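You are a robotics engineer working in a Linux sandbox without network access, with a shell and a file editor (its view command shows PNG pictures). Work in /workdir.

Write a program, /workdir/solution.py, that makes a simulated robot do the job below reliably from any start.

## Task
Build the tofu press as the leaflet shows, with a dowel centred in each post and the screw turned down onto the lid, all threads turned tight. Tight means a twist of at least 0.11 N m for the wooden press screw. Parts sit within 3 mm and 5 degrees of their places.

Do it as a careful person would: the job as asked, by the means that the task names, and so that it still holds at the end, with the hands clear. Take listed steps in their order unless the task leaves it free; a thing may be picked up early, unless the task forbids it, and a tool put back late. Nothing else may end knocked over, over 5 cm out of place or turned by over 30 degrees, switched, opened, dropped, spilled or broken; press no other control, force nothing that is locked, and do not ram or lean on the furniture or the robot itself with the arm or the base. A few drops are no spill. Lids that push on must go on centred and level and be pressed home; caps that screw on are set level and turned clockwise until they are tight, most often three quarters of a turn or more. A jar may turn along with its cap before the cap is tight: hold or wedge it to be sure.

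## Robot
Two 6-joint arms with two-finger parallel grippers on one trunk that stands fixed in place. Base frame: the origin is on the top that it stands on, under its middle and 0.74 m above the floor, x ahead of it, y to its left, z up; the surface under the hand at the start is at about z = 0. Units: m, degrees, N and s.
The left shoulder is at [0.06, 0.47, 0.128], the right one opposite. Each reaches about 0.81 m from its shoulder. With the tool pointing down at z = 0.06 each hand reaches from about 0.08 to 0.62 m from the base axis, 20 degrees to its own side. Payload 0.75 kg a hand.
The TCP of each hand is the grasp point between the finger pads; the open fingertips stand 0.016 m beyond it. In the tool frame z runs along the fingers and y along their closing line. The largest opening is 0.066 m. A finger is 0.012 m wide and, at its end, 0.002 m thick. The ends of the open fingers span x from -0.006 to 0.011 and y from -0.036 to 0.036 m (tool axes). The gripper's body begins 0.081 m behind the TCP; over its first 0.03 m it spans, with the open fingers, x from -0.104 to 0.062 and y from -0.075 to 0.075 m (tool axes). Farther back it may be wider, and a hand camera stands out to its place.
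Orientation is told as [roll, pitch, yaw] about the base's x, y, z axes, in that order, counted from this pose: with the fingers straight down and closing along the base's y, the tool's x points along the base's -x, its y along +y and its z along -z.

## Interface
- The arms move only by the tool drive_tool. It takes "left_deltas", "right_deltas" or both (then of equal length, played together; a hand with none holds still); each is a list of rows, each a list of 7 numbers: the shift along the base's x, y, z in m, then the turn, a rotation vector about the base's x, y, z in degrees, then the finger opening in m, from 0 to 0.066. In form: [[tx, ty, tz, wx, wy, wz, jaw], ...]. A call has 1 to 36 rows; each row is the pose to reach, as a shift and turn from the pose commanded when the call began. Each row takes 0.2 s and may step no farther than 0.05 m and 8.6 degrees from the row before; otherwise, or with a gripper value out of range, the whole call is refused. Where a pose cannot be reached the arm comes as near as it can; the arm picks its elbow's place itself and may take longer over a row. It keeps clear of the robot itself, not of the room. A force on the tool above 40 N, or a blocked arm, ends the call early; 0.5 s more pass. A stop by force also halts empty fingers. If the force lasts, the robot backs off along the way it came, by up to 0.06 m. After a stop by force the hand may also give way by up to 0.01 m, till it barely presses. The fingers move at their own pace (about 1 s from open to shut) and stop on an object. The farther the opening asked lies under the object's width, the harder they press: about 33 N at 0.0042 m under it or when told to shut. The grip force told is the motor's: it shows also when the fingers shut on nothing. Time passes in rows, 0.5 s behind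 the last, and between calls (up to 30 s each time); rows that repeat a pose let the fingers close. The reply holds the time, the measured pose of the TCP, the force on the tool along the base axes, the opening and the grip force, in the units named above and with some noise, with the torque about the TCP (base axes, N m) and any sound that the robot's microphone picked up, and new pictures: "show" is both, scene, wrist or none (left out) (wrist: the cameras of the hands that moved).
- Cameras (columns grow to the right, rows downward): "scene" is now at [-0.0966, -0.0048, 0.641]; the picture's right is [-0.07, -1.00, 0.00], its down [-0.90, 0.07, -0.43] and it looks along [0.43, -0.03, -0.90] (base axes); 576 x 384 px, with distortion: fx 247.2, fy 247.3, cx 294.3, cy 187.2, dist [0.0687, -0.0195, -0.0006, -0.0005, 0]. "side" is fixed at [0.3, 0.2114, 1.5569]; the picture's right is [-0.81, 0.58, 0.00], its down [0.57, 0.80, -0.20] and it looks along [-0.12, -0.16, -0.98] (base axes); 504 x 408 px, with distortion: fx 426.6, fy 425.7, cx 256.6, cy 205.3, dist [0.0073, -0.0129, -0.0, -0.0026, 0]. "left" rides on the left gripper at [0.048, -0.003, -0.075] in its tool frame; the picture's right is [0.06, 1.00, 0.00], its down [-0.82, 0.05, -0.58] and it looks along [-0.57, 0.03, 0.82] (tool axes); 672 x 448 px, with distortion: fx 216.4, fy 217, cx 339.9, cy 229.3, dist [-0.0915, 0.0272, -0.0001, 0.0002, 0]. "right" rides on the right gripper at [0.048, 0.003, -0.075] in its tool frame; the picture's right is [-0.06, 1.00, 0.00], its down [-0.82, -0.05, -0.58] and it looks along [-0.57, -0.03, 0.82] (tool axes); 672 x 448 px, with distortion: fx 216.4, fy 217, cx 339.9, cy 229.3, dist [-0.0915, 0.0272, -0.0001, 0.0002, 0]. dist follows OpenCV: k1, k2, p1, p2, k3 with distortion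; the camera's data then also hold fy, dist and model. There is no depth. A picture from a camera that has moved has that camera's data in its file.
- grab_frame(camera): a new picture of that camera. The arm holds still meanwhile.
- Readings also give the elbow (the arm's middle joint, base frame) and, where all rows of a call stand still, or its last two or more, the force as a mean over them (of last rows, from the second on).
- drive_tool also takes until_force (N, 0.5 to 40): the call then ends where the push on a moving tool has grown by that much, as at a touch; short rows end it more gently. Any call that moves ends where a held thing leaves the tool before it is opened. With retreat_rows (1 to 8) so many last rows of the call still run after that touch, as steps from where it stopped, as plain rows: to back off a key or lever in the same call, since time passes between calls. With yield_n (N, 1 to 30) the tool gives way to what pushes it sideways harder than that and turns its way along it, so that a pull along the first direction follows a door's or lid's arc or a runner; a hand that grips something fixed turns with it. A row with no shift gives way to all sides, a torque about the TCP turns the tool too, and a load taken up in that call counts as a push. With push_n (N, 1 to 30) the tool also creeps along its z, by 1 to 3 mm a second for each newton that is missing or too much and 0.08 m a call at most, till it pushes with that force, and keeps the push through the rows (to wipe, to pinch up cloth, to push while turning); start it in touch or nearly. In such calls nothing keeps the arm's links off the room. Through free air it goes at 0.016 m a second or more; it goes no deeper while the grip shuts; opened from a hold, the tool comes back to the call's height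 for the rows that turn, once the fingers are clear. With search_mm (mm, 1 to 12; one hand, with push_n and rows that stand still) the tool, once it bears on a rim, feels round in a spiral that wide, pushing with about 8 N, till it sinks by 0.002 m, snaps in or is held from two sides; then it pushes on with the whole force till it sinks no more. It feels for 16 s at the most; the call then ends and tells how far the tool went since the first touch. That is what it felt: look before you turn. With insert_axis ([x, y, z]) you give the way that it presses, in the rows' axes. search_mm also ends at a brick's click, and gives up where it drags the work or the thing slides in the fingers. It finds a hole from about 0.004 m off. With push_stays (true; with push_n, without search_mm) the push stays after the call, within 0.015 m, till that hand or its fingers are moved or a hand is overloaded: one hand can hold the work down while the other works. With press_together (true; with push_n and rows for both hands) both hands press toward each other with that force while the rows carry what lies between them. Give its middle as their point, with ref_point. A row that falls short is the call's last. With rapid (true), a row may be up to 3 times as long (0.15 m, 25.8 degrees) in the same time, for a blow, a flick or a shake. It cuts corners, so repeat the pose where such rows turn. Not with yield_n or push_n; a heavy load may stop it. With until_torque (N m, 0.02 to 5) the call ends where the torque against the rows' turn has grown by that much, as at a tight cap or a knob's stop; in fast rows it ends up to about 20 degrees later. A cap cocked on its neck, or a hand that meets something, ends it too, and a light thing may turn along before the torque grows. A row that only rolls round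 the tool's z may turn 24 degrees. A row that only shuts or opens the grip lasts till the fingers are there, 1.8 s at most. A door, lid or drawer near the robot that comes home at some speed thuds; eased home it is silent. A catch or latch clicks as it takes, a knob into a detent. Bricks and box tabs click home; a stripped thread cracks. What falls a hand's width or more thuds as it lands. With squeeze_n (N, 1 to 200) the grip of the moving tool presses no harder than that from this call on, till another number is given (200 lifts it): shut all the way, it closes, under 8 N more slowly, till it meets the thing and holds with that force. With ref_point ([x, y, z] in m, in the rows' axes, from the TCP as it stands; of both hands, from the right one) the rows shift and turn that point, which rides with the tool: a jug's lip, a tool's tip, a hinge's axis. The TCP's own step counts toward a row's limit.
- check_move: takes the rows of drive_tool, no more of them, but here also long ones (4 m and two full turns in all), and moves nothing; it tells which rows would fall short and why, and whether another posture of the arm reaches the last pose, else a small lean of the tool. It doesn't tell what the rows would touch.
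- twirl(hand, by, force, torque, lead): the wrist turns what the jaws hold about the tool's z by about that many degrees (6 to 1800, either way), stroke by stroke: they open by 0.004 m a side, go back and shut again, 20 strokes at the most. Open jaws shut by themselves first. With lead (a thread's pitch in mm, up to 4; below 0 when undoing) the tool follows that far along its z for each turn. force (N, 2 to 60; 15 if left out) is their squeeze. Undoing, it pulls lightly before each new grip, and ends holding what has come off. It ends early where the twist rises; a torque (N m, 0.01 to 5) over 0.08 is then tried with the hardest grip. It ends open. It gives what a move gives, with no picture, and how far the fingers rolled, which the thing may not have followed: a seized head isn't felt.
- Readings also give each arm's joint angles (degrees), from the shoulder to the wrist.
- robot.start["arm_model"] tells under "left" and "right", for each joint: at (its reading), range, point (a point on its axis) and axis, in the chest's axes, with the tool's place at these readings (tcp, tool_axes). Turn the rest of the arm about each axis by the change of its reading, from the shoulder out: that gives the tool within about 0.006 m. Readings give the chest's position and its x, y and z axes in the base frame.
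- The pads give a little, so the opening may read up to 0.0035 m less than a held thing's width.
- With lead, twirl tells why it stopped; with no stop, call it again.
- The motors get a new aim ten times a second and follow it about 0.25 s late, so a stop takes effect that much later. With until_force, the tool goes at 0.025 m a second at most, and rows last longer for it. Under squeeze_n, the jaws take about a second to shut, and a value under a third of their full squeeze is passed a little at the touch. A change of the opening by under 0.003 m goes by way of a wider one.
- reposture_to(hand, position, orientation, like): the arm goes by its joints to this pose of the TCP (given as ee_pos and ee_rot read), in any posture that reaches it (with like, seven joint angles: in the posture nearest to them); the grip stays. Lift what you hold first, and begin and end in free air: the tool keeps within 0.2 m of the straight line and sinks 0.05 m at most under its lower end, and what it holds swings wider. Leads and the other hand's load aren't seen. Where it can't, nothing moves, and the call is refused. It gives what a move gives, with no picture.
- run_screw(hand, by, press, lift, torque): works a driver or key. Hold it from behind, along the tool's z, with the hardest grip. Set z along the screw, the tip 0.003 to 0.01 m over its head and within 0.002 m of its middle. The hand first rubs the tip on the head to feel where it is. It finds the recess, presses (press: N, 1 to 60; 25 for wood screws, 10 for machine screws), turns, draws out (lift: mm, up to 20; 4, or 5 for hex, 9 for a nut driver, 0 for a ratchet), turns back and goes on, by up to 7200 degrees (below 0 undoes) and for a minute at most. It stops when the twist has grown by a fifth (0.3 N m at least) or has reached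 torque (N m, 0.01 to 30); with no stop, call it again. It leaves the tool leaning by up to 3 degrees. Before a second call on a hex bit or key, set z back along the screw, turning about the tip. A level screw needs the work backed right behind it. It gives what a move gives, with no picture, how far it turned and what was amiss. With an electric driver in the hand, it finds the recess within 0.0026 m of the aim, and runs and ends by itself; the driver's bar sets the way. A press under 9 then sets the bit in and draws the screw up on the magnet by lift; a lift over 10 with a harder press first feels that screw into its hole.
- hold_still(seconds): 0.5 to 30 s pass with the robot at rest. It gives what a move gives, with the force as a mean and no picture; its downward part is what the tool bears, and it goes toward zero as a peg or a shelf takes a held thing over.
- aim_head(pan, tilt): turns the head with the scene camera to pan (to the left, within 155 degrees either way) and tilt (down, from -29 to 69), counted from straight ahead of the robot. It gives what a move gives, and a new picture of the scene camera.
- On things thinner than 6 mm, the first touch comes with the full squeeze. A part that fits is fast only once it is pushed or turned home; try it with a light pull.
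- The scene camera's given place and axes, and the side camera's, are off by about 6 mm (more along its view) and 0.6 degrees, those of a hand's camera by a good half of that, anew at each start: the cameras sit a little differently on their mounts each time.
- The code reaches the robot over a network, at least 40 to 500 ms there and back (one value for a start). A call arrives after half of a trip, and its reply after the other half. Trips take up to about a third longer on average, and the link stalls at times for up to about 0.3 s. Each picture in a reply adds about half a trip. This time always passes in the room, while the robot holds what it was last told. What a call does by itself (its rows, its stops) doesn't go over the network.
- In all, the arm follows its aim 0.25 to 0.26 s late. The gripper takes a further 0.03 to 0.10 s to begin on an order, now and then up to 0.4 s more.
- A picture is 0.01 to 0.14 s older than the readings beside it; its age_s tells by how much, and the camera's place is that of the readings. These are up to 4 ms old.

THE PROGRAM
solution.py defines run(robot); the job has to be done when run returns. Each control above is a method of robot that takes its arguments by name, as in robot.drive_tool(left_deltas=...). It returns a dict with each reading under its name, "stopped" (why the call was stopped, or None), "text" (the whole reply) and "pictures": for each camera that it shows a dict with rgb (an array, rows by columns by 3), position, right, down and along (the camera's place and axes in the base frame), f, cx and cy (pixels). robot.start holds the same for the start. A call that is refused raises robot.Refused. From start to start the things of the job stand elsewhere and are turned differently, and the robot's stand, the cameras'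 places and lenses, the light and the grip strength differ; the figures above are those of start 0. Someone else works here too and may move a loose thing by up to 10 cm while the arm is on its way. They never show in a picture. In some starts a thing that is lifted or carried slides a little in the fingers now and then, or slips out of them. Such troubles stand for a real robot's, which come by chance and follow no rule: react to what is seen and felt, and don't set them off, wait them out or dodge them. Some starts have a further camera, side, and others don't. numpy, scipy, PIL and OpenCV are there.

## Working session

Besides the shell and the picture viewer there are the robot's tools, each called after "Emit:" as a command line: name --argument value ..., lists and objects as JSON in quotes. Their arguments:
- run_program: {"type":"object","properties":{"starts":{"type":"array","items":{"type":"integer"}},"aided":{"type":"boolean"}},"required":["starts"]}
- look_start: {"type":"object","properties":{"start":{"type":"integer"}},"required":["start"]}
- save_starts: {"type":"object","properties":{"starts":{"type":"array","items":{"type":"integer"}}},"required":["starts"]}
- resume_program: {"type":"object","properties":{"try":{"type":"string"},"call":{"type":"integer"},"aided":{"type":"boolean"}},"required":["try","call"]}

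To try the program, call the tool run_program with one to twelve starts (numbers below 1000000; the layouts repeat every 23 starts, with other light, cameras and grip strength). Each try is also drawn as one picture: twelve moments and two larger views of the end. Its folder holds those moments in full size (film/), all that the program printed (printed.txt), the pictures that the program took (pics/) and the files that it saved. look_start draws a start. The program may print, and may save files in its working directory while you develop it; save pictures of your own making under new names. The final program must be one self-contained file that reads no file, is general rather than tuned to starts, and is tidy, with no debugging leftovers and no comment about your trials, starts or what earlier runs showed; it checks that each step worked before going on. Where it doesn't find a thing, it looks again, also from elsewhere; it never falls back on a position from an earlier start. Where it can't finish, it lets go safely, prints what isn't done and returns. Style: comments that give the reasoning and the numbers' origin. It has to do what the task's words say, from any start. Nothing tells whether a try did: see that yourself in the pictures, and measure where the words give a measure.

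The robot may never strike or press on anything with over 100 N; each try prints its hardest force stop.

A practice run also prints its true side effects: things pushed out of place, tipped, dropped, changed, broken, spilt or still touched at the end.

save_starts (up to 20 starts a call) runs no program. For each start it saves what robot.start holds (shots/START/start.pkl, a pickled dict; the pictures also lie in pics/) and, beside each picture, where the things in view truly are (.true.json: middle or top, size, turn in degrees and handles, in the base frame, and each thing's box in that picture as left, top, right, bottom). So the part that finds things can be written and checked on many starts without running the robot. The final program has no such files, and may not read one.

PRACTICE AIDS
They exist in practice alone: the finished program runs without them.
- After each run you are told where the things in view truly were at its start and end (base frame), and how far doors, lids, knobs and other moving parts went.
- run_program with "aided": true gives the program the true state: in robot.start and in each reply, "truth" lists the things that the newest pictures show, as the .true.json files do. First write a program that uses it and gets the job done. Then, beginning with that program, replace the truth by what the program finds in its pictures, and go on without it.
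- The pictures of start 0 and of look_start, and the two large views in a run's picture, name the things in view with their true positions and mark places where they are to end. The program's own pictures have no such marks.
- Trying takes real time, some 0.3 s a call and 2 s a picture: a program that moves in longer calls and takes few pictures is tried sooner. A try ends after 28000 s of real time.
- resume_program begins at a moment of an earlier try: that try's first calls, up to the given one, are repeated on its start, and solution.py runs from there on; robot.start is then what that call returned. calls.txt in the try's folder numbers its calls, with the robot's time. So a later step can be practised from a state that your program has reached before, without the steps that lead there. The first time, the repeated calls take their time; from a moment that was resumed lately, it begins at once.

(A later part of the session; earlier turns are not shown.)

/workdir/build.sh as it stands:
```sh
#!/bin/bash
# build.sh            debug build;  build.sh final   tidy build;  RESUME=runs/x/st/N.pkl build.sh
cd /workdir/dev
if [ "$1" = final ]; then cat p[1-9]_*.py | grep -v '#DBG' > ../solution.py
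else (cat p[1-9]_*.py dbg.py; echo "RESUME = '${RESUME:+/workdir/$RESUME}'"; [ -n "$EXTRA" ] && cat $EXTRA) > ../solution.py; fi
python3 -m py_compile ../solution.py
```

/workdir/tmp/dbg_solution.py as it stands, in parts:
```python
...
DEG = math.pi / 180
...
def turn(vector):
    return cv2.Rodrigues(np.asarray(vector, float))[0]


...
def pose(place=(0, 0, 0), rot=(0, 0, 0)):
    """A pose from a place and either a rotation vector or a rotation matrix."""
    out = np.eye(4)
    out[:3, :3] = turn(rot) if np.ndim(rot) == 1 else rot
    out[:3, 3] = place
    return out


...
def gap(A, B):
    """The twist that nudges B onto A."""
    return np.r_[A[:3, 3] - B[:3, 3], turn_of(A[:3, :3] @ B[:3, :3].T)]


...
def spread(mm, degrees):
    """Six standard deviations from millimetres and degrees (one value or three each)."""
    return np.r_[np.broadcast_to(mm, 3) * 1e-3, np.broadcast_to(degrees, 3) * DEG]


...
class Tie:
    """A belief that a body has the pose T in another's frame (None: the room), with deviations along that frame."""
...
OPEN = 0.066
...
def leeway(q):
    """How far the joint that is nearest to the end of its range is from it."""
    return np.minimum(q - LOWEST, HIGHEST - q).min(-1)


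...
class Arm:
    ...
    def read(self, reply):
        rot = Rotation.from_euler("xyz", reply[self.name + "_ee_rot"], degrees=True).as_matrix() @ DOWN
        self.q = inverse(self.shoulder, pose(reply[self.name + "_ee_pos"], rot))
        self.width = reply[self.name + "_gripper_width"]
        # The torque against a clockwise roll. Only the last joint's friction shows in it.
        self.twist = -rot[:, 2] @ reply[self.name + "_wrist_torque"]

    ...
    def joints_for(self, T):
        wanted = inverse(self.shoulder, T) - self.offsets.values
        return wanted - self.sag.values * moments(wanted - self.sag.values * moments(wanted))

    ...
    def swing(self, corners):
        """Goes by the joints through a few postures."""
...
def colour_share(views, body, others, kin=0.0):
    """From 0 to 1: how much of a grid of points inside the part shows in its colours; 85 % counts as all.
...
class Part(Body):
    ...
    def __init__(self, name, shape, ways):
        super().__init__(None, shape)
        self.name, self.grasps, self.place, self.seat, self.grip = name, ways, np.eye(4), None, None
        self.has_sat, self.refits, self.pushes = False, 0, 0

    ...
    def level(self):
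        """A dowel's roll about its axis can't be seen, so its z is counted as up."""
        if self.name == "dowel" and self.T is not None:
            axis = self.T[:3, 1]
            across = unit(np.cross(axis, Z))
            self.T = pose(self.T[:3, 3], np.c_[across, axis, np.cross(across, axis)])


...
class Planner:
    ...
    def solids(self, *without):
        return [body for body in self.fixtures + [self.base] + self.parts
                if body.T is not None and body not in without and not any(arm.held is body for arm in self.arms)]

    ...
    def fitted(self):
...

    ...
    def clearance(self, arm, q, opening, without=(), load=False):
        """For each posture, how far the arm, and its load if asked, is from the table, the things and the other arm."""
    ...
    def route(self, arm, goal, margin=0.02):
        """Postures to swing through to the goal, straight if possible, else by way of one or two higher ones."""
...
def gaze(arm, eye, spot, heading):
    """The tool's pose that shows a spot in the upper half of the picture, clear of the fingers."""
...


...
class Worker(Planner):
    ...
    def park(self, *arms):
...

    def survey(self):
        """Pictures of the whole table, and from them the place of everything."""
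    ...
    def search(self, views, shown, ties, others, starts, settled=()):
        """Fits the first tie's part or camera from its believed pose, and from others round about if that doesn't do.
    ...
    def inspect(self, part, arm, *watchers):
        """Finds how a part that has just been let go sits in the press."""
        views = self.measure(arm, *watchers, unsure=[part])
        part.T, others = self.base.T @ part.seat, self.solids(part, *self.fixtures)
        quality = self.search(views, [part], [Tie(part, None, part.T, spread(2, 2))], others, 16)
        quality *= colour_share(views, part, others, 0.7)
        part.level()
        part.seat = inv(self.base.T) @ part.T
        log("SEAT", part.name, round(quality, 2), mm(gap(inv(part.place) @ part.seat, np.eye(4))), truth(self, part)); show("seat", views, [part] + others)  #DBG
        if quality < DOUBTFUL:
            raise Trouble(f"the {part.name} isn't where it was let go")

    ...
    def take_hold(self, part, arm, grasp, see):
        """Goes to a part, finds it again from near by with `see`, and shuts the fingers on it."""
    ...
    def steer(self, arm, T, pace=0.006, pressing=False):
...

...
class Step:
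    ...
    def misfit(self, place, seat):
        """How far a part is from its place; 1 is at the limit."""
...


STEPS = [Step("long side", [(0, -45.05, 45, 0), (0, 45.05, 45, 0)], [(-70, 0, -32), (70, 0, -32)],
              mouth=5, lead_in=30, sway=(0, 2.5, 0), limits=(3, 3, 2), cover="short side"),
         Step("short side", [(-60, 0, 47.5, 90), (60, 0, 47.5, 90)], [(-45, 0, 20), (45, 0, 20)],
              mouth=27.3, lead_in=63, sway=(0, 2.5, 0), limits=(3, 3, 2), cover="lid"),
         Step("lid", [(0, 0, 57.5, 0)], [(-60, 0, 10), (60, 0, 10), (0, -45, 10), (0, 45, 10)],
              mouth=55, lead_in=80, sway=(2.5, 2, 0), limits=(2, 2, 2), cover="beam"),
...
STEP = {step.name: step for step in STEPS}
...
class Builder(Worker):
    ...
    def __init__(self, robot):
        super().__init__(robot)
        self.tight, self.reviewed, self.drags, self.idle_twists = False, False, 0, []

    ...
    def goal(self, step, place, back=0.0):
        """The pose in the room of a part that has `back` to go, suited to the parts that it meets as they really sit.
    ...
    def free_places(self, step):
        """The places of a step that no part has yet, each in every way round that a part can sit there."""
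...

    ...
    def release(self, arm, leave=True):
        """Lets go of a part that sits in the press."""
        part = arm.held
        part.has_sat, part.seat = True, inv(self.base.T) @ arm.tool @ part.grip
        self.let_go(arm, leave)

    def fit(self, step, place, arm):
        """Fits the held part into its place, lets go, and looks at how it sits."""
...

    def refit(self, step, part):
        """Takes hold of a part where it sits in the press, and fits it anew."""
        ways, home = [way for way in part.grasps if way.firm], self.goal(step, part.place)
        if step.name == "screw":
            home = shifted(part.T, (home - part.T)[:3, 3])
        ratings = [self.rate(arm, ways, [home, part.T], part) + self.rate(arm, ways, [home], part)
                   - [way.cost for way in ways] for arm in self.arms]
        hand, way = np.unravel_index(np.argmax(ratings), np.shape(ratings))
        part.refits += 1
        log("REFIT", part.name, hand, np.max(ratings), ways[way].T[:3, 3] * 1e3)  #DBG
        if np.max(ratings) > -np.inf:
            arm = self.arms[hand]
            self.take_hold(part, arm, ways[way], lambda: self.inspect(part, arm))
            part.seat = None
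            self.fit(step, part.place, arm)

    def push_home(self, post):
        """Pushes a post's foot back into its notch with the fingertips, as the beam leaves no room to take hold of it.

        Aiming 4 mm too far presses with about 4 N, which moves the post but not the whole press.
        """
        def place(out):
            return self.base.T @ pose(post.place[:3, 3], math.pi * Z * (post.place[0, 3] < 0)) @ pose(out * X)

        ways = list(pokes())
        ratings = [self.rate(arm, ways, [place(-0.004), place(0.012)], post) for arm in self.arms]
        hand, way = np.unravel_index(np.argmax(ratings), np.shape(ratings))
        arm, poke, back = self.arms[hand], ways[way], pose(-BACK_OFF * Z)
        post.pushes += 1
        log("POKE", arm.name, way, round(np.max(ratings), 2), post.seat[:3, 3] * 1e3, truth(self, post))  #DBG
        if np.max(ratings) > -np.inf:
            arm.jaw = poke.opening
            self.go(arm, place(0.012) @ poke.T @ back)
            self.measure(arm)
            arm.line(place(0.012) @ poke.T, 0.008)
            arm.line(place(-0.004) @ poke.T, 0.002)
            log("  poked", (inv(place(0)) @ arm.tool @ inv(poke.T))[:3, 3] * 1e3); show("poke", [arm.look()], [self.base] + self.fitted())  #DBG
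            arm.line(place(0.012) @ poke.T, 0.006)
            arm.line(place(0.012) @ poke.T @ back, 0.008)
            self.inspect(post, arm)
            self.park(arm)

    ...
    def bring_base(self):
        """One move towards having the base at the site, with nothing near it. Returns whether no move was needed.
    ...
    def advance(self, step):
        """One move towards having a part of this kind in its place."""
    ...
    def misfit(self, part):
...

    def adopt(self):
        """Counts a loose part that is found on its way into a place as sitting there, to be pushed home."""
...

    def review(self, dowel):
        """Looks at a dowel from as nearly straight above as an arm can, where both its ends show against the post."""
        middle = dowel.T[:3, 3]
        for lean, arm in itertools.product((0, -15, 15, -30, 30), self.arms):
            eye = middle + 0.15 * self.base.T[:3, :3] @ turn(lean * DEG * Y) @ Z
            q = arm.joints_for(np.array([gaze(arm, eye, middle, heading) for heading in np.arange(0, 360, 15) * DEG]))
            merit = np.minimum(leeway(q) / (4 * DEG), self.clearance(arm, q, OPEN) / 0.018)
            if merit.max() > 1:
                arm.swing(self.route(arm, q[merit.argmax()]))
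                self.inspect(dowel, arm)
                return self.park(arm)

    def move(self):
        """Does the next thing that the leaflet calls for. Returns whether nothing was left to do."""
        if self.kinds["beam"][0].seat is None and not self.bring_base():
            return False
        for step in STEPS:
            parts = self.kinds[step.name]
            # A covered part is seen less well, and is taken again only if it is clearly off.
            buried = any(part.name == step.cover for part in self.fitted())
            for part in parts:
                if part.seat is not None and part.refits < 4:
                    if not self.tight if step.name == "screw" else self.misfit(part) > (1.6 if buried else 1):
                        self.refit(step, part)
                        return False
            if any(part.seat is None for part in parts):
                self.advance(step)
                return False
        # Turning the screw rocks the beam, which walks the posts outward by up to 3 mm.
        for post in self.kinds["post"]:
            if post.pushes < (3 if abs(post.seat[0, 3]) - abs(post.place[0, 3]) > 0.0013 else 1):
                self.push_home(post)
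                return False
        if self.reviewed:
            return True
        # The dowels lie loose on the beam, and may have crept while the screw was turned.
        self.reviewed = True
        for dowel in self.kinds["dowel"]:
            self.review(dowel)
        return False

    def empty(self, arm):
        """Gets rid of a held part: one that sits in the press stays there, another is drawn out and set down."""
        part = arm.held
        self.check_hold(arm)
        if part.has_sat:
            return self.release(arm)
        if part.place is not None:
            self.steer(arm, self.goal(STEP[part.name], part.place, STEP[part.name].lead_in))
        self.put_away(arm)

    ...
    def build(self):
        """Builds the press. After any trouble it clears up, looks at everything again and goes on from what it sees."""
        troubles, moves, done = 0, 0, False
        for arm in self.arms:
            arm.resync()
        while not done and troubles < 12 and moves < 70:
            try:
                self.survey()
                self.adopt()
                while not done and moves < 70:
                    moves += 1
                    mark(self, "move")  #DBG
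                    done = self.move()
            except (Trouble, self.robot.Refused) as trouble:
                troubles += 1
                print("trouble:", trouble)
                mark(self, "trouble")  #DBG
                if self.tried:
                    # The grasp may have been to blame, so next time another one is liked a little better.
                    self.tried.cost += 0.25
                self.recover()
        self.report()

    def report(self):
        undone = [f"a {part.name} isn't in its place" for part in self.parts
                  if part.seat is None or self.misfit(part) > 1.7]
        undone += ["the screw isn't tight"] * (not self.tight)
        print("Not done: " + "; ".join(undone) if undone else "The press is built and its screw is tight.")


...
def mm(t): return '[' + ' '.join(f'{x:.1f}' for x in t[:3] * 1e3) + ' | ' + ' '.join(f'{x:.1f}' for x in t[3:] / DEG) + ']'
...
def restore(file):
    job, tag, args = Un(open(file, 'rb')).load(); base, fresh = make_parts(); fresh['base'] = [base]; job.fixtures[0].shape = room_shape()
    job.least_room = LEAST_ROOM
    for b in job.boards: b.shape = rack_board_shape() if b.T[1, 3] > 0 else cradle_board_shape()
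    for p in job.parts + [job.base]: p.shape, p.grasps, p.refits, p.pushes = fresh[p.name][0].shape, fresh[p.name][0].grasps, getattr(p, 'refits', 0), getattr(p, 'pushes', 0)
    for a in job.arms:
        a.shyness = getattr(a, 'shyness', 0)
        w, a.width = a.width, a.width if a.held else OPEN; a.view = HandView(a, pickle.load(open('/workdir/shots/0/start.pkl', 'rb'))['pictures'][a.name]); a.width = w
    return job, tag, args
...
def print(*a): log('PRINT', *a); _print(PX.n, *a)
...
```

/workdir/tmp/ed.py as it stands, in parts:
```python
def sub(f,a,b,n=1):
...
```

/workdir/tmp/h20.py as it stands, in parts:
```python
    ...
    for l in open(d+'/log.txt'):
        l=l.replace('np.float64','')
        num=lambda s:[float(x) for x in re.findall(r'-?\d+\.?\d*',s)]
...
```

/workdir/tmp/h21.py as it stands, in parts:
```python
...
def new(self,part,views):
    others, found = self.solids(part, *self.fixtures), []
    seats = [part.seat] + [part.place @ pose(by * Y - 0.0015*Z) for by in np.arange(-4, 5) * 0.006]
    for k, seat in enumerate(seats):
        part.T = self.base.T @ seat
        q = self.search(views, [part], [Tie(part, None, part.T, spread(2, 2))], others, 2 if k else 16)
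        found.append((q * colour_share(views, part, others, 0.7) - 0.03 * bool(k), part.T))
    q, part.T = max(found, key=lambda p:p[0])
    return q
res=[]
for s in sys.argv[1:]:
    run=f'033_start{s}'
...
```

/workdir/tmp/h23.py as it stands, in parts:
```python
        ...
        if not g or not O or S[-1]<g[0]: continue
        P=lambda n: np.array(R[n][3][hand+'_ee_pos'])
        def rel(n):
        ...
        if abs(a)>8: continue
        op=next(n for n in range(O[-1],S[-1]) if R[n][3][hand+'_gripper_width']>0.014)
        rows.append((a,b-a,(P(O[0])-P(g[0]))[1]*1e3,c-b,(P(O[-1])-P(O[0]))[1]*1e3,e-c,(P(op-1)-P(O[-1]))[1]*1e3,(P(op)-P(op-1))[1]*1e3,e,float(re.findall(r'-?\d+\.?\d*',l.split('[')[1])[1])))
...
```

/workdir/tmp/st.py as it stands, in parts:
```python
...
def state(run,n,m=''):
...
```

```bash
cd /workdir/tmp; python3 - <<'E'
s=open('h23.py').read()
s=s.replace("R[n][3][hand+'_gripper_width']>0.014","R[n][3].get(hand+'_gripper_width',0)>0.014")
s=s.replace("P=lambda n: np.array(R[n][3][hand+'_ee_pos'])","P=lambda n: np.array(R[n][3][hand+'_ee_pos']) if hand+'_ee_pos' in R[n][3] else P(n-1)")
open('h23.py','w').write(s)
E
timeout 300 python3 h23.py 031 032 033 2>&1 | tail -70 | cut -c1-120
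```

```text
before | close: dowel hand | move: dowel hand | release: dowel relax open | after | grasp
[[ -3.    0.    0.2   3.    2.4   0.    0.3   0.1   0.  -26.5]
 [ -2.    1.    0.6   0.    0.2   0.   -0.1  -0.2  -1.  -37.3]
 [ -1.    0.    1.1   2.    4.6  -1.   -1.1   0.    0.  -37.3]
 [ -1.    1.    0.4   1.    0.4  -1.   -0.2   0.6   0.  -26.5]
 [ -1.    1.    0.4   0.    0.4   0.    0.1   0.    0.  -26.5]
 [  2.   -1.   -0.8   2.    2.    0.    0.3  -0.1   3.   30.5]
 [  5.   -1.   -0.4  -1.   -8.    1.    0.   -0.1   4.   26.5]
 [  3.    1.    1.1  -4.   -5.3   0.    0.    0.    0.  -30.5]
 [  4.   -1.    0.6  -4.   -4.7   0.    0.    0.   -1.  -26.5]
 [  3.    0.    0.3  -3.   -2.6   0.   -0.1   0.1   0.  -26.5]
 [  4.   -1.   -1.   -2.   -2.    0.   -0.4  -0.2   1.   30.5]
 [  1.    1.    0.6   1.    3.2   0.    0.   -0.4   3.   26.5]
 [  3.    0.    0.2  -2.   -1.6   0.    0.    0.    1.   26.5]
 [ -2.    1.    0.8   2.    6.   -3.    0.4  -0.3  -2.  -37.3]
 [ -2.    0.    1.1   1.    1.4   0.   -0.8   0.8  -1.  -37.3]
 [  2.    1.    0.5  -2.   -2.4   0.   -0.3   0.    1.   26.5]
 [ -1.    1.    0.6   0.    0.1   0.    0.1  -0.5   0.  -37.3]
 [ -2.    0.    0.2  -1.   -1.2  -1.    0.1  -0.3  -4.  -30.5]
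 [ -4.    1.    0.4   3.    5.5   0.   -0.1   0.4   0.  -30.5]
 [ -2.    1.    0.9   1.    6.5  -3.    1.   -0.2  -3.  -37.3]
 [ -3.    1.    0.7   5.    6.3  -2.    0.   -0.1   1.  -37.3]
 [  1.    0.   -0.1  -1.   -1.1   0.   -0.5   0.2   0.  -26.5]
 [  2.    0.    0.6  -2.   -2.6  -1.   -0.7  -0.3  -1.  -37.3]
 [  1.    1.   -0.4  -2.   -1.6   0.    0.4  -0.1   0.  -26.5]
 [ -2.    1.   -0.3   0.    0.5   0.   -0.3  -0.1  -1.  -37.3]
 [ -2.    0.    0.5   3.    2.9  -1.    0.1  -0.1   0.  -37.3]
 [  4.   -1.   -0.3  -3.   -3.6   0.   -0.5   0.    0.   26.5]
 [  2.   -1.   -0.1  -1.    0.2   1.   -0.7   0.6   1.   37.3]
 [  0.    0.   -0.1  -1.   -0.2   1.   -1.    0.1   0.  -26.5]
 [  3.    0.   -0.7  -3.   -3.7   0.   -1.1   1.1   0.   26.5]
 [ -3.    0.    0.3   1.    2.3   0.    0.7   0.4  -2.  -26.5]
 [ -2.    1.   -0.4  -1.   -1.4   0.   -0.3   0.6  -2.  -26.5]
 [ -2.    0.    0.7   0.    1.5   0.    0.3   0.6  -2.  -26.5]
 [ -1.    0.    0.6   1.    1.1   0.    0.1   0.4   0.  -37.3]
 [  2.    0.   -0.5  -1.   -1.    0.   -0.2  -0.8   1.  -26.5]
 [  3.   -1.   -0.8  -2.   -1.8   1.    0.8  -0.4   1.   30.5]
 [ -2.    1.    0.6   2.    2.1  -1.    0.4  -0.4   0.  -37.3]
 [  0.    0.    0.4  -1.   -1.2   0.    0.8  -0.1  -1.  -30.5]
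 [  0.   -2.   -1.9   2.    0.9   0.    0.5   0.1   0.  -26.5]
 [  1.    0.    0.3  -1.   -1.5   0.   -0.3   0.4   0.  -26.5]
 [  0.    1.    0.4  -1.   -0.9   1.    0.2  -0.1   1.   26.5]
 [ -4.    0.    0.    0.   -0.9  -2.   -0.3   0.4  -6.  -26.5]
 [ -6.    0.    0.2   5.    4.8   1.   -0.2   1.3   0.  -26.5]
 [  0.    0.   -0.1  -1.    0.4   1.    0.3  -0.3   0.  -26.5]
 [ -2.    1.    1.7   2.    3.1   0.   -0.4   0.    1.  -30.5]
 [  0.    0.    0.3   0.    0.6   0.    0.    0.    0.  -30.5]
 [  3.    0.   -0.1  -2.   -1.9   1.    0.5   0.    2.  -26.5]
 [  2.    0.    0.2  -2.   -2.    0.   -0.1  -0.1   0.  -26.5]
 [ -2.   -1.    0.    1.    0.9   0.    0.2  -0.4  -2.  -30.5]
 [ -2.    0.    0.5   1.    1.8   0.   -0.2   0.2  -1.  -30.5]]
after 1.64 close 0.76 move 1.63 release 0.89 blind 1.98
```

```bash
cd /workdir; sed -n 128,195p dev/p4_arm.py | cut -c1-170; cat tmp/mock.py | cut -c1-200
```

```text
    def tool_at(self, q):
        return forward(self.shoulder, self.true_joints(q))[0]

    @property
    def tool(self):
        return self.tool_at(self.q)

    def joints_for(self, T):
        wanted = inverse(self.shoulder, T) - self.offsets.values
        return wanted - self.sag.values * moments(wanted - self.sag.values * moments(wanted))

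    def look(self):
        self.view = HandView(self, self.robot.grab_frame(camera=self.name)["pictures"][self.name])
        return self.view

    def send(self, commands, **stops):
        """Drives through commanded joint angles, one row each, or more where a step is longer than a row may be."""
        rows = [self.command]
        for command in commands:
            last = rows[-1]
            step = gap(forward(self.shoulder, command)[0], forward(self.shoulder, last)[0])
            count = math.ceil(max(norm(step[:3]) / 0.044, norm(step[3:]) / (7.4 * DEG), 1))
            rows += [last + (command - last) * (k + 1) / count for k in range(count)]
        # 22 rows can't add up to half a turn, beyond which a rotation vector would flip.
        for first in range(1, len(rows), 22):
            start = forward(self.shoulder, self.command)[0]
            poses = forward(self.shoulder, np.array(rows[first:first + 22]))[0]
            deltas = [[*(gap(T, start) / [1, 1, 1, DEG, DEG, DEG]).tolist(), float(self.jaw)] for T in poses]
            reply = self.robot.drive_tool(**{self.name + "_deltas": deltas}, **stops)
            self.read(reply)
            self.command = rows[first + len(poses) - 1]
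            if reply["stopped"] or "out of reach" in reply["text"]:
                # The robot then takes where the tool is for its command.
                self.command = self.aim = self.q
                # Refused near its own foot, the arm keeps a little farther from it from now on.
                self.shyness = min(self.shyness + 0.004 * ("robot's body" in reply["text"]), 0.008)
                raise Trouble(f"the {self.name} hand stopped: {reply['stopped'] or 'out of reach'}")

    def follow(self, path, pressing=False, **stops):
        """Moves along joint angles, leading each joint by as much as its weight and friction hold it back.

        While pressing, the path goes on from where the last one aimed, not from where the work holds the hand.
        """
        before, commands = self.aim if pressing else self.q, []
        lead = self.command - before + self.DROOP * moments(before)
        for q, load in zip(path, moments(path)):
            band = self.LAG + [0, 0.045 * DEG, 0, 0, 0, 0] * np.abs(load)
            way, most = np.sign(q - before) * (np.abs(q - before) > 0.03 * DEG), 1.3 * band + 0.25 * DEG
            # A joint that is already pulled harder keeps its lead, so that repeated tries add up.
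            lead = np.where(way == 0, np.clip(lead, -most, most), way * np.clip(way * lead, 0.85 * band, most))
            before = np.where(way == 0, before, q)
            commands.append(q - self.DROOP * load + lead)
        self.aim = path[-1]
        self.send(commands, **stops)

    def path_to(self, T, pace=0.012, start=None):
        """Joint angles along a straight line, `pace` metres (and a degree for each 3 mm of that) apart."""
        start = self.tool if start is None else start
        twist = gap(T, start)
        count = int(max(norm(twist[:3]), norm(twist[3:]) * 0.17) / pace)
        return self.joints_for(between(start, T, eased(count) if count else [1.0]))

    def line(self, T, pace=0.012, pressing=False):
        path = self.path_to(T, pace, self.tool_at(self.aim) if pressing else None)
        if leeway(path).min() < -4 * DEG or np.abs(np.diff(np.vstack([self.q, path]), axis=0)).max() > 25 * DEG:
            raise Trouble(f"the {self.name} arm can't go straight to where it should")
        self.follow(path, pressing)

"""mock.py layout[:seed] ...  ideal robot, vision stubbed; seed>0 injects drops"""
exec(open('/workdir/tmp/x1.py').read().split("if __name__")[0].replace('Planner(Fake(startof(s)))','Builder(Mock(startof(s)))'))
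import traceback, builtins
V=int(os.environ.get('V',0)); OUT=[]
def log(*a):
    if V>1 or V and str(a[0])[0].isupper(): builtins.print(*a)
    if a[0] in('PLAN','ASIDE','REFIT'): OUT.append({'PLAN':'','ASIDE':'via-','REFIT':'re-'}[a[0]]+a[1][:2]+str(a[2])[0].upper()+(f'{a[3]:.1f}' if a[0]=='PLAN' else ''))
    if a[0]=='DRAGGED': OUT.append('drag')
    if a[0]=='POKE': OUT.append(f'poke{a[1][0]}{a[3]}')
def print(*a):
    OUT.append('<'+' '.join(map(str,a))+'>')
    if V: builtins.print(*a)
def mark(*a): pass
show=overdo=mark
def mm(t): return ''
truth=screw_truth=lambda *a:''
class Mock:
    class Refused(Exception): pass
    def __init__(s,start): s.start=start; s.t=0; s.q={}; s.cmd={}; s.w={'left':OPEN,'right':OPEN}; s.lost={}; s.drop=0; s.hits=set()
    def reply(s,stopped=None):
        o={'stopped':stopped,'text':''}
        for a in s.J.arms:
            T=forward(a.shoulder,s.q[a.name])[0]; o[a.name+'_ee_pos']=T[:3,3]; o[a.name+'_ee_rot']=Rotation.from_matrix(T[:3,:3]@DOWN).as_euler('xyz',degrees=True); o[a.name+'_gripper_width']=s.w[a.na
            tw=0.05
            if a.held and a.held.name=='screw': tw+=max(0,0.154-(a.tool_at(s.q[a.name])@a.held.grip)[2,3])*300*(norm((a.held.T-s.J.base.T)[:2,3])<0.02)
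            o[a.name+'_wrist_torque']=-tw*T[:3,2]
        return o
    def reposture_to(s,hand,position,orientation):
        a=s.J.arms[hand=='right']; s.cmd[hand]=forward(a.shoulder,s.q[hand])[0]; return s.reply()
    def hold_still(s,seconds): s.t+=seconds; return s.reply()
    def drive_tool(s,until_torque=None,**k):
        (h,rows),=k.items(); h=h[:-7]; a=s.J.arms[h=='right']; rows=np.array(rows); T0=last=s.cmd[h]; qs=[]; assert 1<=len(rows)<=36 and 0<=rows[0,6]<=0.066
        for r in rows:
            T=nudged(T0,r[:6]*[1,1,1,DEG,DEG,DEG]); g=gap(T,last); assert norm(g[:3])<=0.05 and norm(g[3:])<=8.6*DEG,g; last=T
            c=inverse(a.shoulder,T); c=c+a.DROOP*moments(c); b=0.85*(a.LAG+[0,0.045*DEG,0,0,0,0]*np.abs(moments(c))); s.q[h]=np.clip(s.q[h],c-b,c+b); qs.append(s.q[h])
        s.cmd[h]=T; s.t+=0.2*len(rows)+0.8
        s.w[h]=rows[-1,6] or (a.grasp.width-0.001 if a.held or s.w[h]>0.001 else 0)
        near=[p for p in s.J.parts+[s.J.base] if s.J.tried in p.grasps and p.T is not None and norm((p.T-a.tool)[:3,3])<0.2]
        if s.J.tried in s.J.base.grasps: near=[s.J.base]+s.J.fitted()
        c=s.J.clearance(a,np.array(qs),s.w[h],near).min()
        f=off_foot(a,np.array(qs),s.w[h]).min()
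        if f<0.012: s.foot=min(getattr(s,'foot',1),f)
        if c<-0.001: s.hits.add(f'{h[0]}:{OUT[-1] if OUT else ""}:{c*1e3:.0f}')
        p=a.held
        if p and p is not s.J.base and not p.has_sat and p.place is None and s.rng.random()<s.drop:
            T=a.tool_at(s.q[h])@p.grip; tips=[t for t in p.shape.stances if p.name=='screw' or round(norm(t)/DEG)%90==0]; R=turn(tips[s.rng.integers(len(tips))])
            if p.name=='screw' and 1<norm(turn_of(R))<2: R=turn(80*DEG*X)
            keep,s.J.kept_free=s.J.kept_free,[]; s.lost[p]=min(itertools.islice(s.J.free_spots(p,R),150),key=lambda S:norm((S-T)[:2,3])); s.J.kept_free=keep
            s.w[h]=0; OUT.append(f'DROP-{p.name[:2]}{np.round(R[2]).astype(int).tolist()}'); s.cmd[h]=forward(a.shoulder,s.q[h])[0]; return s.reply('left the tool')
        return s.reply()
def survey(self):
    self.park(); self.robot.t+=100; self.surveys+=1
    for p,T in self.robot.lost.items(): p.T=T; p.level()
    self.robot.lost={}
def measure(self,arm,*w,unsure=(),swivel=0):
    if arm.held: self.check_hold(arm)
    for p in self.fitted(): p.T=self.base.T@p.seat
Worker.survey=survey; Worker.measure=measure; Worker.spot=lambda s,a,p:None; Worker.see_grip=lambda s,a:s.check_hold(a)
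def inspect(self,part,arm,*w): self.measure(arm); part.level(); part.seat=inv(self.base.T)@part.T
Worker.inspect=inspect; Arm.look=lambda s:None
if not os.environ.get('WATCH'): Worker.watch=lambda *a:[]
import signal
def _to(*a): raise RuntimeError("TIMEOUT")
signal.signal(signal.SIGALRM,_to)
def mockrun(s,seed=0):
    signal.alarm(int(os.environ.get("TO",90)))
    global J
    OUT.clear(); t=time.time(); J=world(s); R=J.robot; R.J=J; R.rng=np.random.default_rng([s,seed]); R.drop=0.05*(seed>0); J.chance=np.random.default_rng(seed)
    for a in J.arms: R.q[a.name]=a.q; a.view=HandView(a,R.start['pictures'][a.name])
    try: J.build()
    except Exception: OUT.append("TIMEOUT" if "TIMEOUT" in traceback.format_exc() else traceback.format_exc()[-700:])
    builtins.print(f'{s}:{seed}',' '.join(OUT).replace('<The press is built and its screw is tight.>','OK').replace('<trouble: the left hand stopped: left the tool>','').replace('<trouble: the right h
if __name__=='__main__':
    for x in sys.argv[1:]: mockrun(*map(int,x.split(':')))
```

```bash
cd /workdir/tmp; cp -r ../dev ../dev_bak_035; python3 - <<'E'
from ed import sub
sub('p7_', "self.has_sat, self.refits, self.pushes = False, 0, 0", "self.has_sat, self.centred, self.refits, self.pushes = False, False, 0, 0")
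sub('p8_', '''        part.T, others = self.base.T @ part.seat, self.solids(part, *self.fixtures)
        quality = self.search(views, [part], [Tie(part, None, part.T, spread(2, 2))], others, 16)
        quality *= colour_share(views, part, others, 0.7)
        part.level()
''', '''        others, found = self.solids(part, *self.fixtures), []
        # A dowel may have slid anywhere along its hole. It lies on the beam, 1.5 mm under the hole's middle.
        slid = [part.place @ pose([0, k * 0.006, -0.0015]) for k in range(-4, 5) if part.name == "dowel"]
        for k, seat in enumerate([part.seat] + slid):
            part.T = self.base.T @ seat
            quality = self.search(views, [part], [Tie(part, None, part.T, spread(2, 2))], others, 2 if k else 16)
            found.append((quality * colour_share(views, part, others, 0.7) - 0.03 * bool(k), part.T))
        quality, part.T = max(found, key=lambda pair: pair[0])
        part.level()
''')
sub('p9_', "self.tight, self.reviewed, self.drags, self.idle_twists = False, False, 0, []", "self.tight, self.drags, self.idle_twists = False, 0, []")
sub('p9_', '''    def refit(self, step, part):
        """Takes hold of a part where it sits in the press, and fits it anew."""
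''', '''    def take_again(self, step, part):
        """Takes hold of a part where it sits in the press. Returns the arm, or None if neither has room for that."""
''')
sub('p9_', '''        if np.max(ratings) > -np.inf:
            arm = self.arms[hand]
            self.take_hold(part, arm, ways[way], lambda: self.inspect(part, arm))
            part.seat = None
            self.fit(step, part.place, arm)
''', '''        if np.max(ratings) == -np.inf:
            return None
        arm = self.arms[hand]
        self.take_hold(part, arm, ways[way], lambda: self.inspect(part, arm))
        part.seat = None
        return arm

    def refit(self, step, part):
        arm = self.take_again(step, part)
        if arm:
            self.fit(step, part.place, arm)

    def review(self, dowel):
        """Looks at a dowel from as nearly straight above as an arm can, where both its ends show against the post."""
        middle = dowel.T[:3, 3]
        for lean, arm in itertools.product((0, -15, 15, -30, 30), self.arms):
            eye = middle + 0.15 * self.base.T[:3, :3] @ turn(lean * DEG * Y) @ Z
            q = arm.joints_for(np.array([gaze(arm, eye, middle, heading) for heading in np.arange(0, 360, 15) * DEG]))
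            merit = np.minimum(leeway(q) / (4 * DEG), self.clearance(arm, q, OPEN) / 0.018)
            if merit.max() > 1:
                arm.swing(self.route(arm, q[merit.argmax()]))
                self.inspect(dowel, arm)
                return self.park(arm)

    def centre(self, step, dowel):
        """Sees whether a dowel is centred in its post, and else slides and turns it by as much as it is off.

        From above its place shows to about 0.5 mm. Held, it is mostly hidden, so the slide goes by the arm's readings.
        """
        self.review(dowel)
        off = gap(inv(dowel.T) @ self.goal(step, dowel.place), np.eye(4))
        dowel.centred = abs(off[1]) < step.limits[1] and abs(off[5]) < 3.5 * DEG
        log("CENTRE", dowel.place[0, 3], mm(off), dowel.centred)  #DBG
        arm = None if dowel.centred else self.take_again(step, dowel)
        if arm:
            T = dowel.T @ pose(off[1] * Y, off[5] * Z)
            for _ in range(4):
                self.steer(arm, T, 0.003)
                log("  slid", mm(gap(inv(T) @ arm.tool @ dowel.grip, np.eye(4))))  #DBG
                if abs((inv(T) @ arm.tool @ dowel.grip)[1, 3]) < 0.0006:
                    break
            self.release(arm)
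            self.inspect(dowel, arm)
            self.park(arm)
''')
s=open('../dev/p9_job.py').read()
a=s.rindex('    def review(self, dowel):'); b=s.index('    def empty(self, arm):')
s=s[:a]+'''    def mend(self, step, part):
        """One move to better a part that sits in the press. Returns whether one was called for."""
        # A covered part is seen less well, and is taken again only if it is clearly off.
        buried = any(each.name == step.cover for each in self.fitted())
        off = self.misfit(part) > (1.6 if buried else 1)
        if step.name == "dowel":
            action, needed = self.centre, not part.centred and part.refits < 9
        else:
            action, needed = self.refit, (not self.tight if step.name == "screw" else off) and part.refits < 4
        if needed:
            action(step, part)
        return needed

    def move(self):
        """Does the next thing that the leaflet calls for. Returns whether nothing was left to do."""
        if self.kinds["beam"][0].seat is None and not self.bring_base():
            return False
        # Turning the screw rocks the beam, which walks the posts outward by up to 3 mm and lets the dowels creep.
        for post in [part for part in self.fitted() if part.name == "post" and self.tight]:
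            if post.pushes < (3 if abs(post.seat[0, 3]) - abs(post.place[0, 3]) > 0.0013 else 1):
                for dowel in self.kinds["dowel"]:
                    dowel.centred = False
                self.push_home(post)
                return False
        for step in STEPS:
            parts = self.kinds[step.name]
            if any(self.mend(step, part) for part in parts if part.seat is not None):
                return False
            if any(part.seat is None for part in parts):
                self.advance(step)
                return False
        return True

'''+s[b:]
open('../dev/p9_job.py','w').write(s)
sub('p9_', "part.has_sat, part.seat = True, inv(self.base.T) @ arm.tool @ part.grip", "part.has_sat, part.centred, part.seat = True, False, inv(self.base.T) @ arm.tool @ part.grip")
sub('p9_', "if part.seat is None or self.misfit(part) > 1.7]", "if part.seat is None or self.misfit(part) > 1.7 and not part.centred]")
sub('p9_', '''                self.survey()
                self.adopt()
''', '''                self.survey()
                self.adopt()
                self.doubt_dowels()
''')
sub('p9_', '''                for dowel in self.kinds["dowel"]:
                    dowel.centred = False
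                self.push_home(post)
''', '''                self.push_home(post)
                self.doubt_dowels()
''')
sub('p9_', '''    def push_home(self, post):
''', '''    def doubt_dowels(self):
        """The dowels lie loose on the beam, so they are looked at again whenever the press may have been rocked."""
        for dowel in self.kinds["dowel"]:
            dowel.centred = False

    def push_home(self, post):
''')
sub('p9_', " by up to 3 mm and lets the dowels creep.", " by up to 3 mm.")
sub('dbg', "p.shape, p.grasps, p.refits, p.pushes = ", "p.centred, p.shape, p.grasps, p.refits, p.pushes = getattr(p, 'centred', False), ")
E
cd ..; ./build.sh; cp solution.py tmp/dbg_solution.py; cd tmp; grep -n "exec" x1.py lib.py | cut -c1-200
cat > h24.py <<'E'
exec(open('/workdir/tmp/st.py').read())
Q=[]
def log(*a):
    if a[0]=='SEAT': Q.append(a[2])
def show(*a): pass
os.chdir('/workdir/tmp')
for s in range(123,131):
    run=f'033_start{s}'
    for n in sorted(int(os.path.basename(f)[1:-4]) for f in glob.glob(f'/workdir/runs/{run}/st/i*.pkl')):
        J,name,a=state(run,n,'i')
        if J.kinds['beam'][0].seat is None: continue
        loose=[d for d in J.kinds['dowel'] if d.seat is None]
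        if not loose: break
        for place in J.free_places(STEP['dowel'])[::2]:
            J,name,a=state(run,n,'i'); d=[d for d in J.kinds['dowel'] if d.seat is None][0]; d.place=d.seat=place; d.T=J.base.T@place
            try: J.inspect(d,*a[1:])
            except Trouble: pass
print('phantom',np.sort(Q)[::-1])
E
(timeout 500 python3 h24.py 2>&1 | tail -4 | cut -c1-300) & timeout 500 python3 mock.py 0 5 9 14 22 3:1 2>&1 | tail -12 | cut -c1-330; wait
```

```text
x1.py:1:exec(open('/workdir/tmp/lib.py').read())
lib.py:6:    if os.path.exists(f'/workdir/dev/{f}.py'): exec(compile(open(f'/workdir/dev/{f}.py').read(),f,'exec'))
phantom [ 0.42  0.39  0.38  0.38  0.37  0.37  0.35  0.34  0.34  0.34  0.34  0.33  0.31  0.3   0.3   0.3   0.29  0.29  0.28  0.27  0.27  0.26  0.26  0.25  0.25  0.24  0.23  0.22  0.22  0.21  0.2   0.19  0.19  0.18  0.17  0.17
  0.17  0.17  0.17  0.12  0.11  0.1   0.08  0.07  0.06  0.06  0.05  0.03  0.01  0.   -0.  ]
0:0 drag loL4.9 loL4.8 shL4.8 shL4.6 liL4.9 poR4.8 poR4.2 beR4.8 doR3.9 re-do1 doR3.6 re-do1 scR4.5 pokel2.0 poker1.86 OK ['l:pokel2.0:-3', 'l:pokel2.0:-5', 'r:poker1.86:-3', 'r:poker1.86:-5']  824s cpu 22
5:0 via-poR via-beR drag loL4.9 loL4.7 shL4.8 shL4.7 liL4.7 poR4.8 poR4.3 beR4.6 doR3.8 re-do1 doR3.5 re-do1 scR4.5 pokel2.0 poker1.9 OK ['l:pokel2.0:-2', 'l:pokel2.0:-5', 'r:poker1.9:-3', 'r:poker1.9:-5']  905s cpu 34
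9:0 drag loL4.9 loL4.7 shL4.8 shL4.6 liL4.6 poR4.8 via-poR via-poR poR4.3 beR4.6 doR3.9 re-do1 doR3.5 re-do1 scR4.5 pokel2.0 poker1.94 OK ['l:pokel2.0:-3', 'l:pokel2.0:-5', 'r:poker1.94:-3', 'r:poker1.94:-5']  945s cpu 40
14:0 via-liL via-poR via-beR drag loL4.9 loL4.7 shL4.8 shL4.6 liL4.9 poR4.8 poR4.3 beR4.7 doR3.8 re-do1 doR3.5 re-do1 scR4.5 pokel2.0 poker1.9 OK ['l:pokel2.0:-3', 'l:pokel2.0:-5', 'r:poker1.9:-3', 'r:poker1.9:-5']  935s cpu 52
22:0 via-beR drag loL4.9 loL4.7 shL4.7 shL4.7 liL4.7 poR4.7 via-poR poR4.7 beR4.6 doR3.8 re-do1 doR3.3 re-do1 via-scR scL4.7 pokel2.0 poker2.0 OK ['l:pokel2.0:-2', 'l:pokel2.0:-5', 'r:poker2.0:-2', 'r:poker2.0:-4'] foot 9 953s cpu 40
3:1 drag loL4.9 loL4.8 shL4.8 shL4.7 liL4.9 poR4.8 DROP-po[0, -1, 0]  <while clearing up: the post isn't in the hand> poR4.8 poR3.7 beR4.7 doR3.8 re-do1 doR3.5 re-do1 scR4.5 pokel2.0 poker1.93 OK ['l:pokel2.0:-3', 'l:pokel2.0:-5', 'r:poker1.93:-3', 'r:poker1.93:-5']  958s cpu 19
```

```bash
cd /workdir/tmp; grep -h "SEAT dowel" ../runs/033_start12[3-7]/log.txt | sed 's/np.float64//g' | awk '{y=$7+0; if (y<-10) print}' | cut -c1-90
```

```text
473 818s SEAT dowel 0.78 [0.9 -22.3 -3.0 | 2.5 0.5 1.9] err [-0.5 -0.7 -1.3]
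478 835s SEAT dowel 0.58 [1.1 -21.2 -2.5 | 4.1 0.5 1.5] err [-0.7 -1.7 -0.8]
480 837s SEAT dowel 0.64 [1.2 -20.8 -1.6 | 5.2 0.6 1.8] err [-0.8 -2.1  0.1]
537 924s SEAT dowel 0.67 [0.4 -19.9 -1.7 | 0.0 -0.1 -0.7] err [-0.1 -0.1  0. ]
543 946s SEAT dowel 0.68 [0.5 -19.4 -2.0 | 0.5 -0.1 -0.6] err [-0.1 -0.6 -0.3]
545 948s SEAT dowel 0.68 [0.5 -19.5 -2.9 | 1.3 0.1 -0.5] err [-0.1 -0.5 -1.2]
551 973s SEAT dowel 0.69 [-1.6 -24.3 -2.5 | 1.8 0.4 -0.7] err [ 0.7 -0.2 -0.8]
555 987s SEAT dowel 0.62 [-0.5 -23.5 -3.3 | 4.3 0.5 -1.7] err [ 1.8  0.5 -1.6]
557 990s SEAT dowel 0.57 [-0.9 -22.9 -2.2 | 3.5 0.5 -0.8] err [ 1.5  1.2 -0.5]
672 1209s SEAT dowel 0.68 [-0.1 -19.7 -2.1 | -0.1 0.2 -0.4] err [ 0.8 -0.3 -0.4]
676 1223s SEAT dowel 0.59 [-0.2 -19.5 -1.8 | -0.2 0.1 -0.2] err [ 0.6 -0.1 -0.1]
678 1226s SEAT dowel 0.59 [-0.5 -19.4 -1.3 | 0.3 -0.0 -0.3] err [ 0.4 -0.   0.4]
462 802s SEAT dowel 0.77 [-0.6 -23.5 -2.2 | 2.9 0.0 -1.2] err [-0.8  1.4 -0.5]
466 816s SEAT dowel 0.61 [0.2 -22.9 -2.6 | 5.0 0.0 -1.8] err [ 0.1  2.  -0.9]
468 818s SEAT dowel 0.64 [0.2 -23.7 -2.7 | 4.3 0.2 -1.6] err [ 0.   1.2 -1. ]
519 894s SEAT dowel 0.73 [0.1 -20.3 -1.2 | 1.4 -0.2 -0.0] err [-1.1 -0.2  0.5]
524 911s SEAT dowel 0.7 [0.1 -20.0 -2.0 | 1.7 -0.2 -0.3] err [-1.2  0.1 -0.3]
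526 913s SEAT dowel 0.68 [0.1 -20.1 -3.1 | 2.2 -0.2 -0.2] err [-1.1 -0.  -1.4]
547 1060s SEAT dowel 0.8 [0.8 -21.8 -1.9 | -0.2 0.5 0.2] err [-0.2  0.7 -0.2]
552 1078s SEAT dowel 0.61 [0.9 -20.8 -1.8 | 0.8 0.5 0.4] err [-0.3 -0.2 -0.1]
554 1081s SEAT dowel 0.65 [1.1 -20.3 -1.4 | 0.2 0.6 0.4] err [-0.5 -0.8  0.3]
614 1187s SEAT dowel 0.72 [0.6 -22.1 -2.4 | 1.5 -0.1 0.2] err [ 0.   0.1 -0.7]
620 1210s SEAT dowel 0.66 [1.0 -22.6 -2.7 | 2.3 0.1 0.1] err [-0.3  0.6 -1. ]
622 1212s SEAT dowel 0.7 [0.6 -22.0 -2.6 | 3.0 0.0 0.4] err [-0.   0.1 -0.9]
701 1209s SEAT dowel 0.73 [0.7 -23.8 -1.7 | 3.4 0.2 -0.2] err [-0.3 -0.1  0. ]
705 1224s SEAT dowel 0.61 [1.1 -22.8 -2.6 | 5.3 0.3 -0.6] err [-0.7 -1.2 -0.9]
707 1226s SEAT dowel 0.65 [1.2 -23.2 -2.3 | 4.4 0.4 0.1] err [-0.8 -0.8 -0.6]
757 1302s SEAT dowel 0.73 [0.8 -18.2 -0.4 | -0.0 -0.2 0.5] err [ 0.6 -0.9  1.3]
762 1319s SEAT dowel 0.71 [0.9 -17.8 -1.3 | 0.4 -0.2 0.3] err [ 0.5 -1.2  0.4]
764 1321s SEAT dowel 0.7 [1.0 -18.5 -2.5 | 0.9 -0.0 0.2] err [ 0.4 -0.5 -0.8]
```

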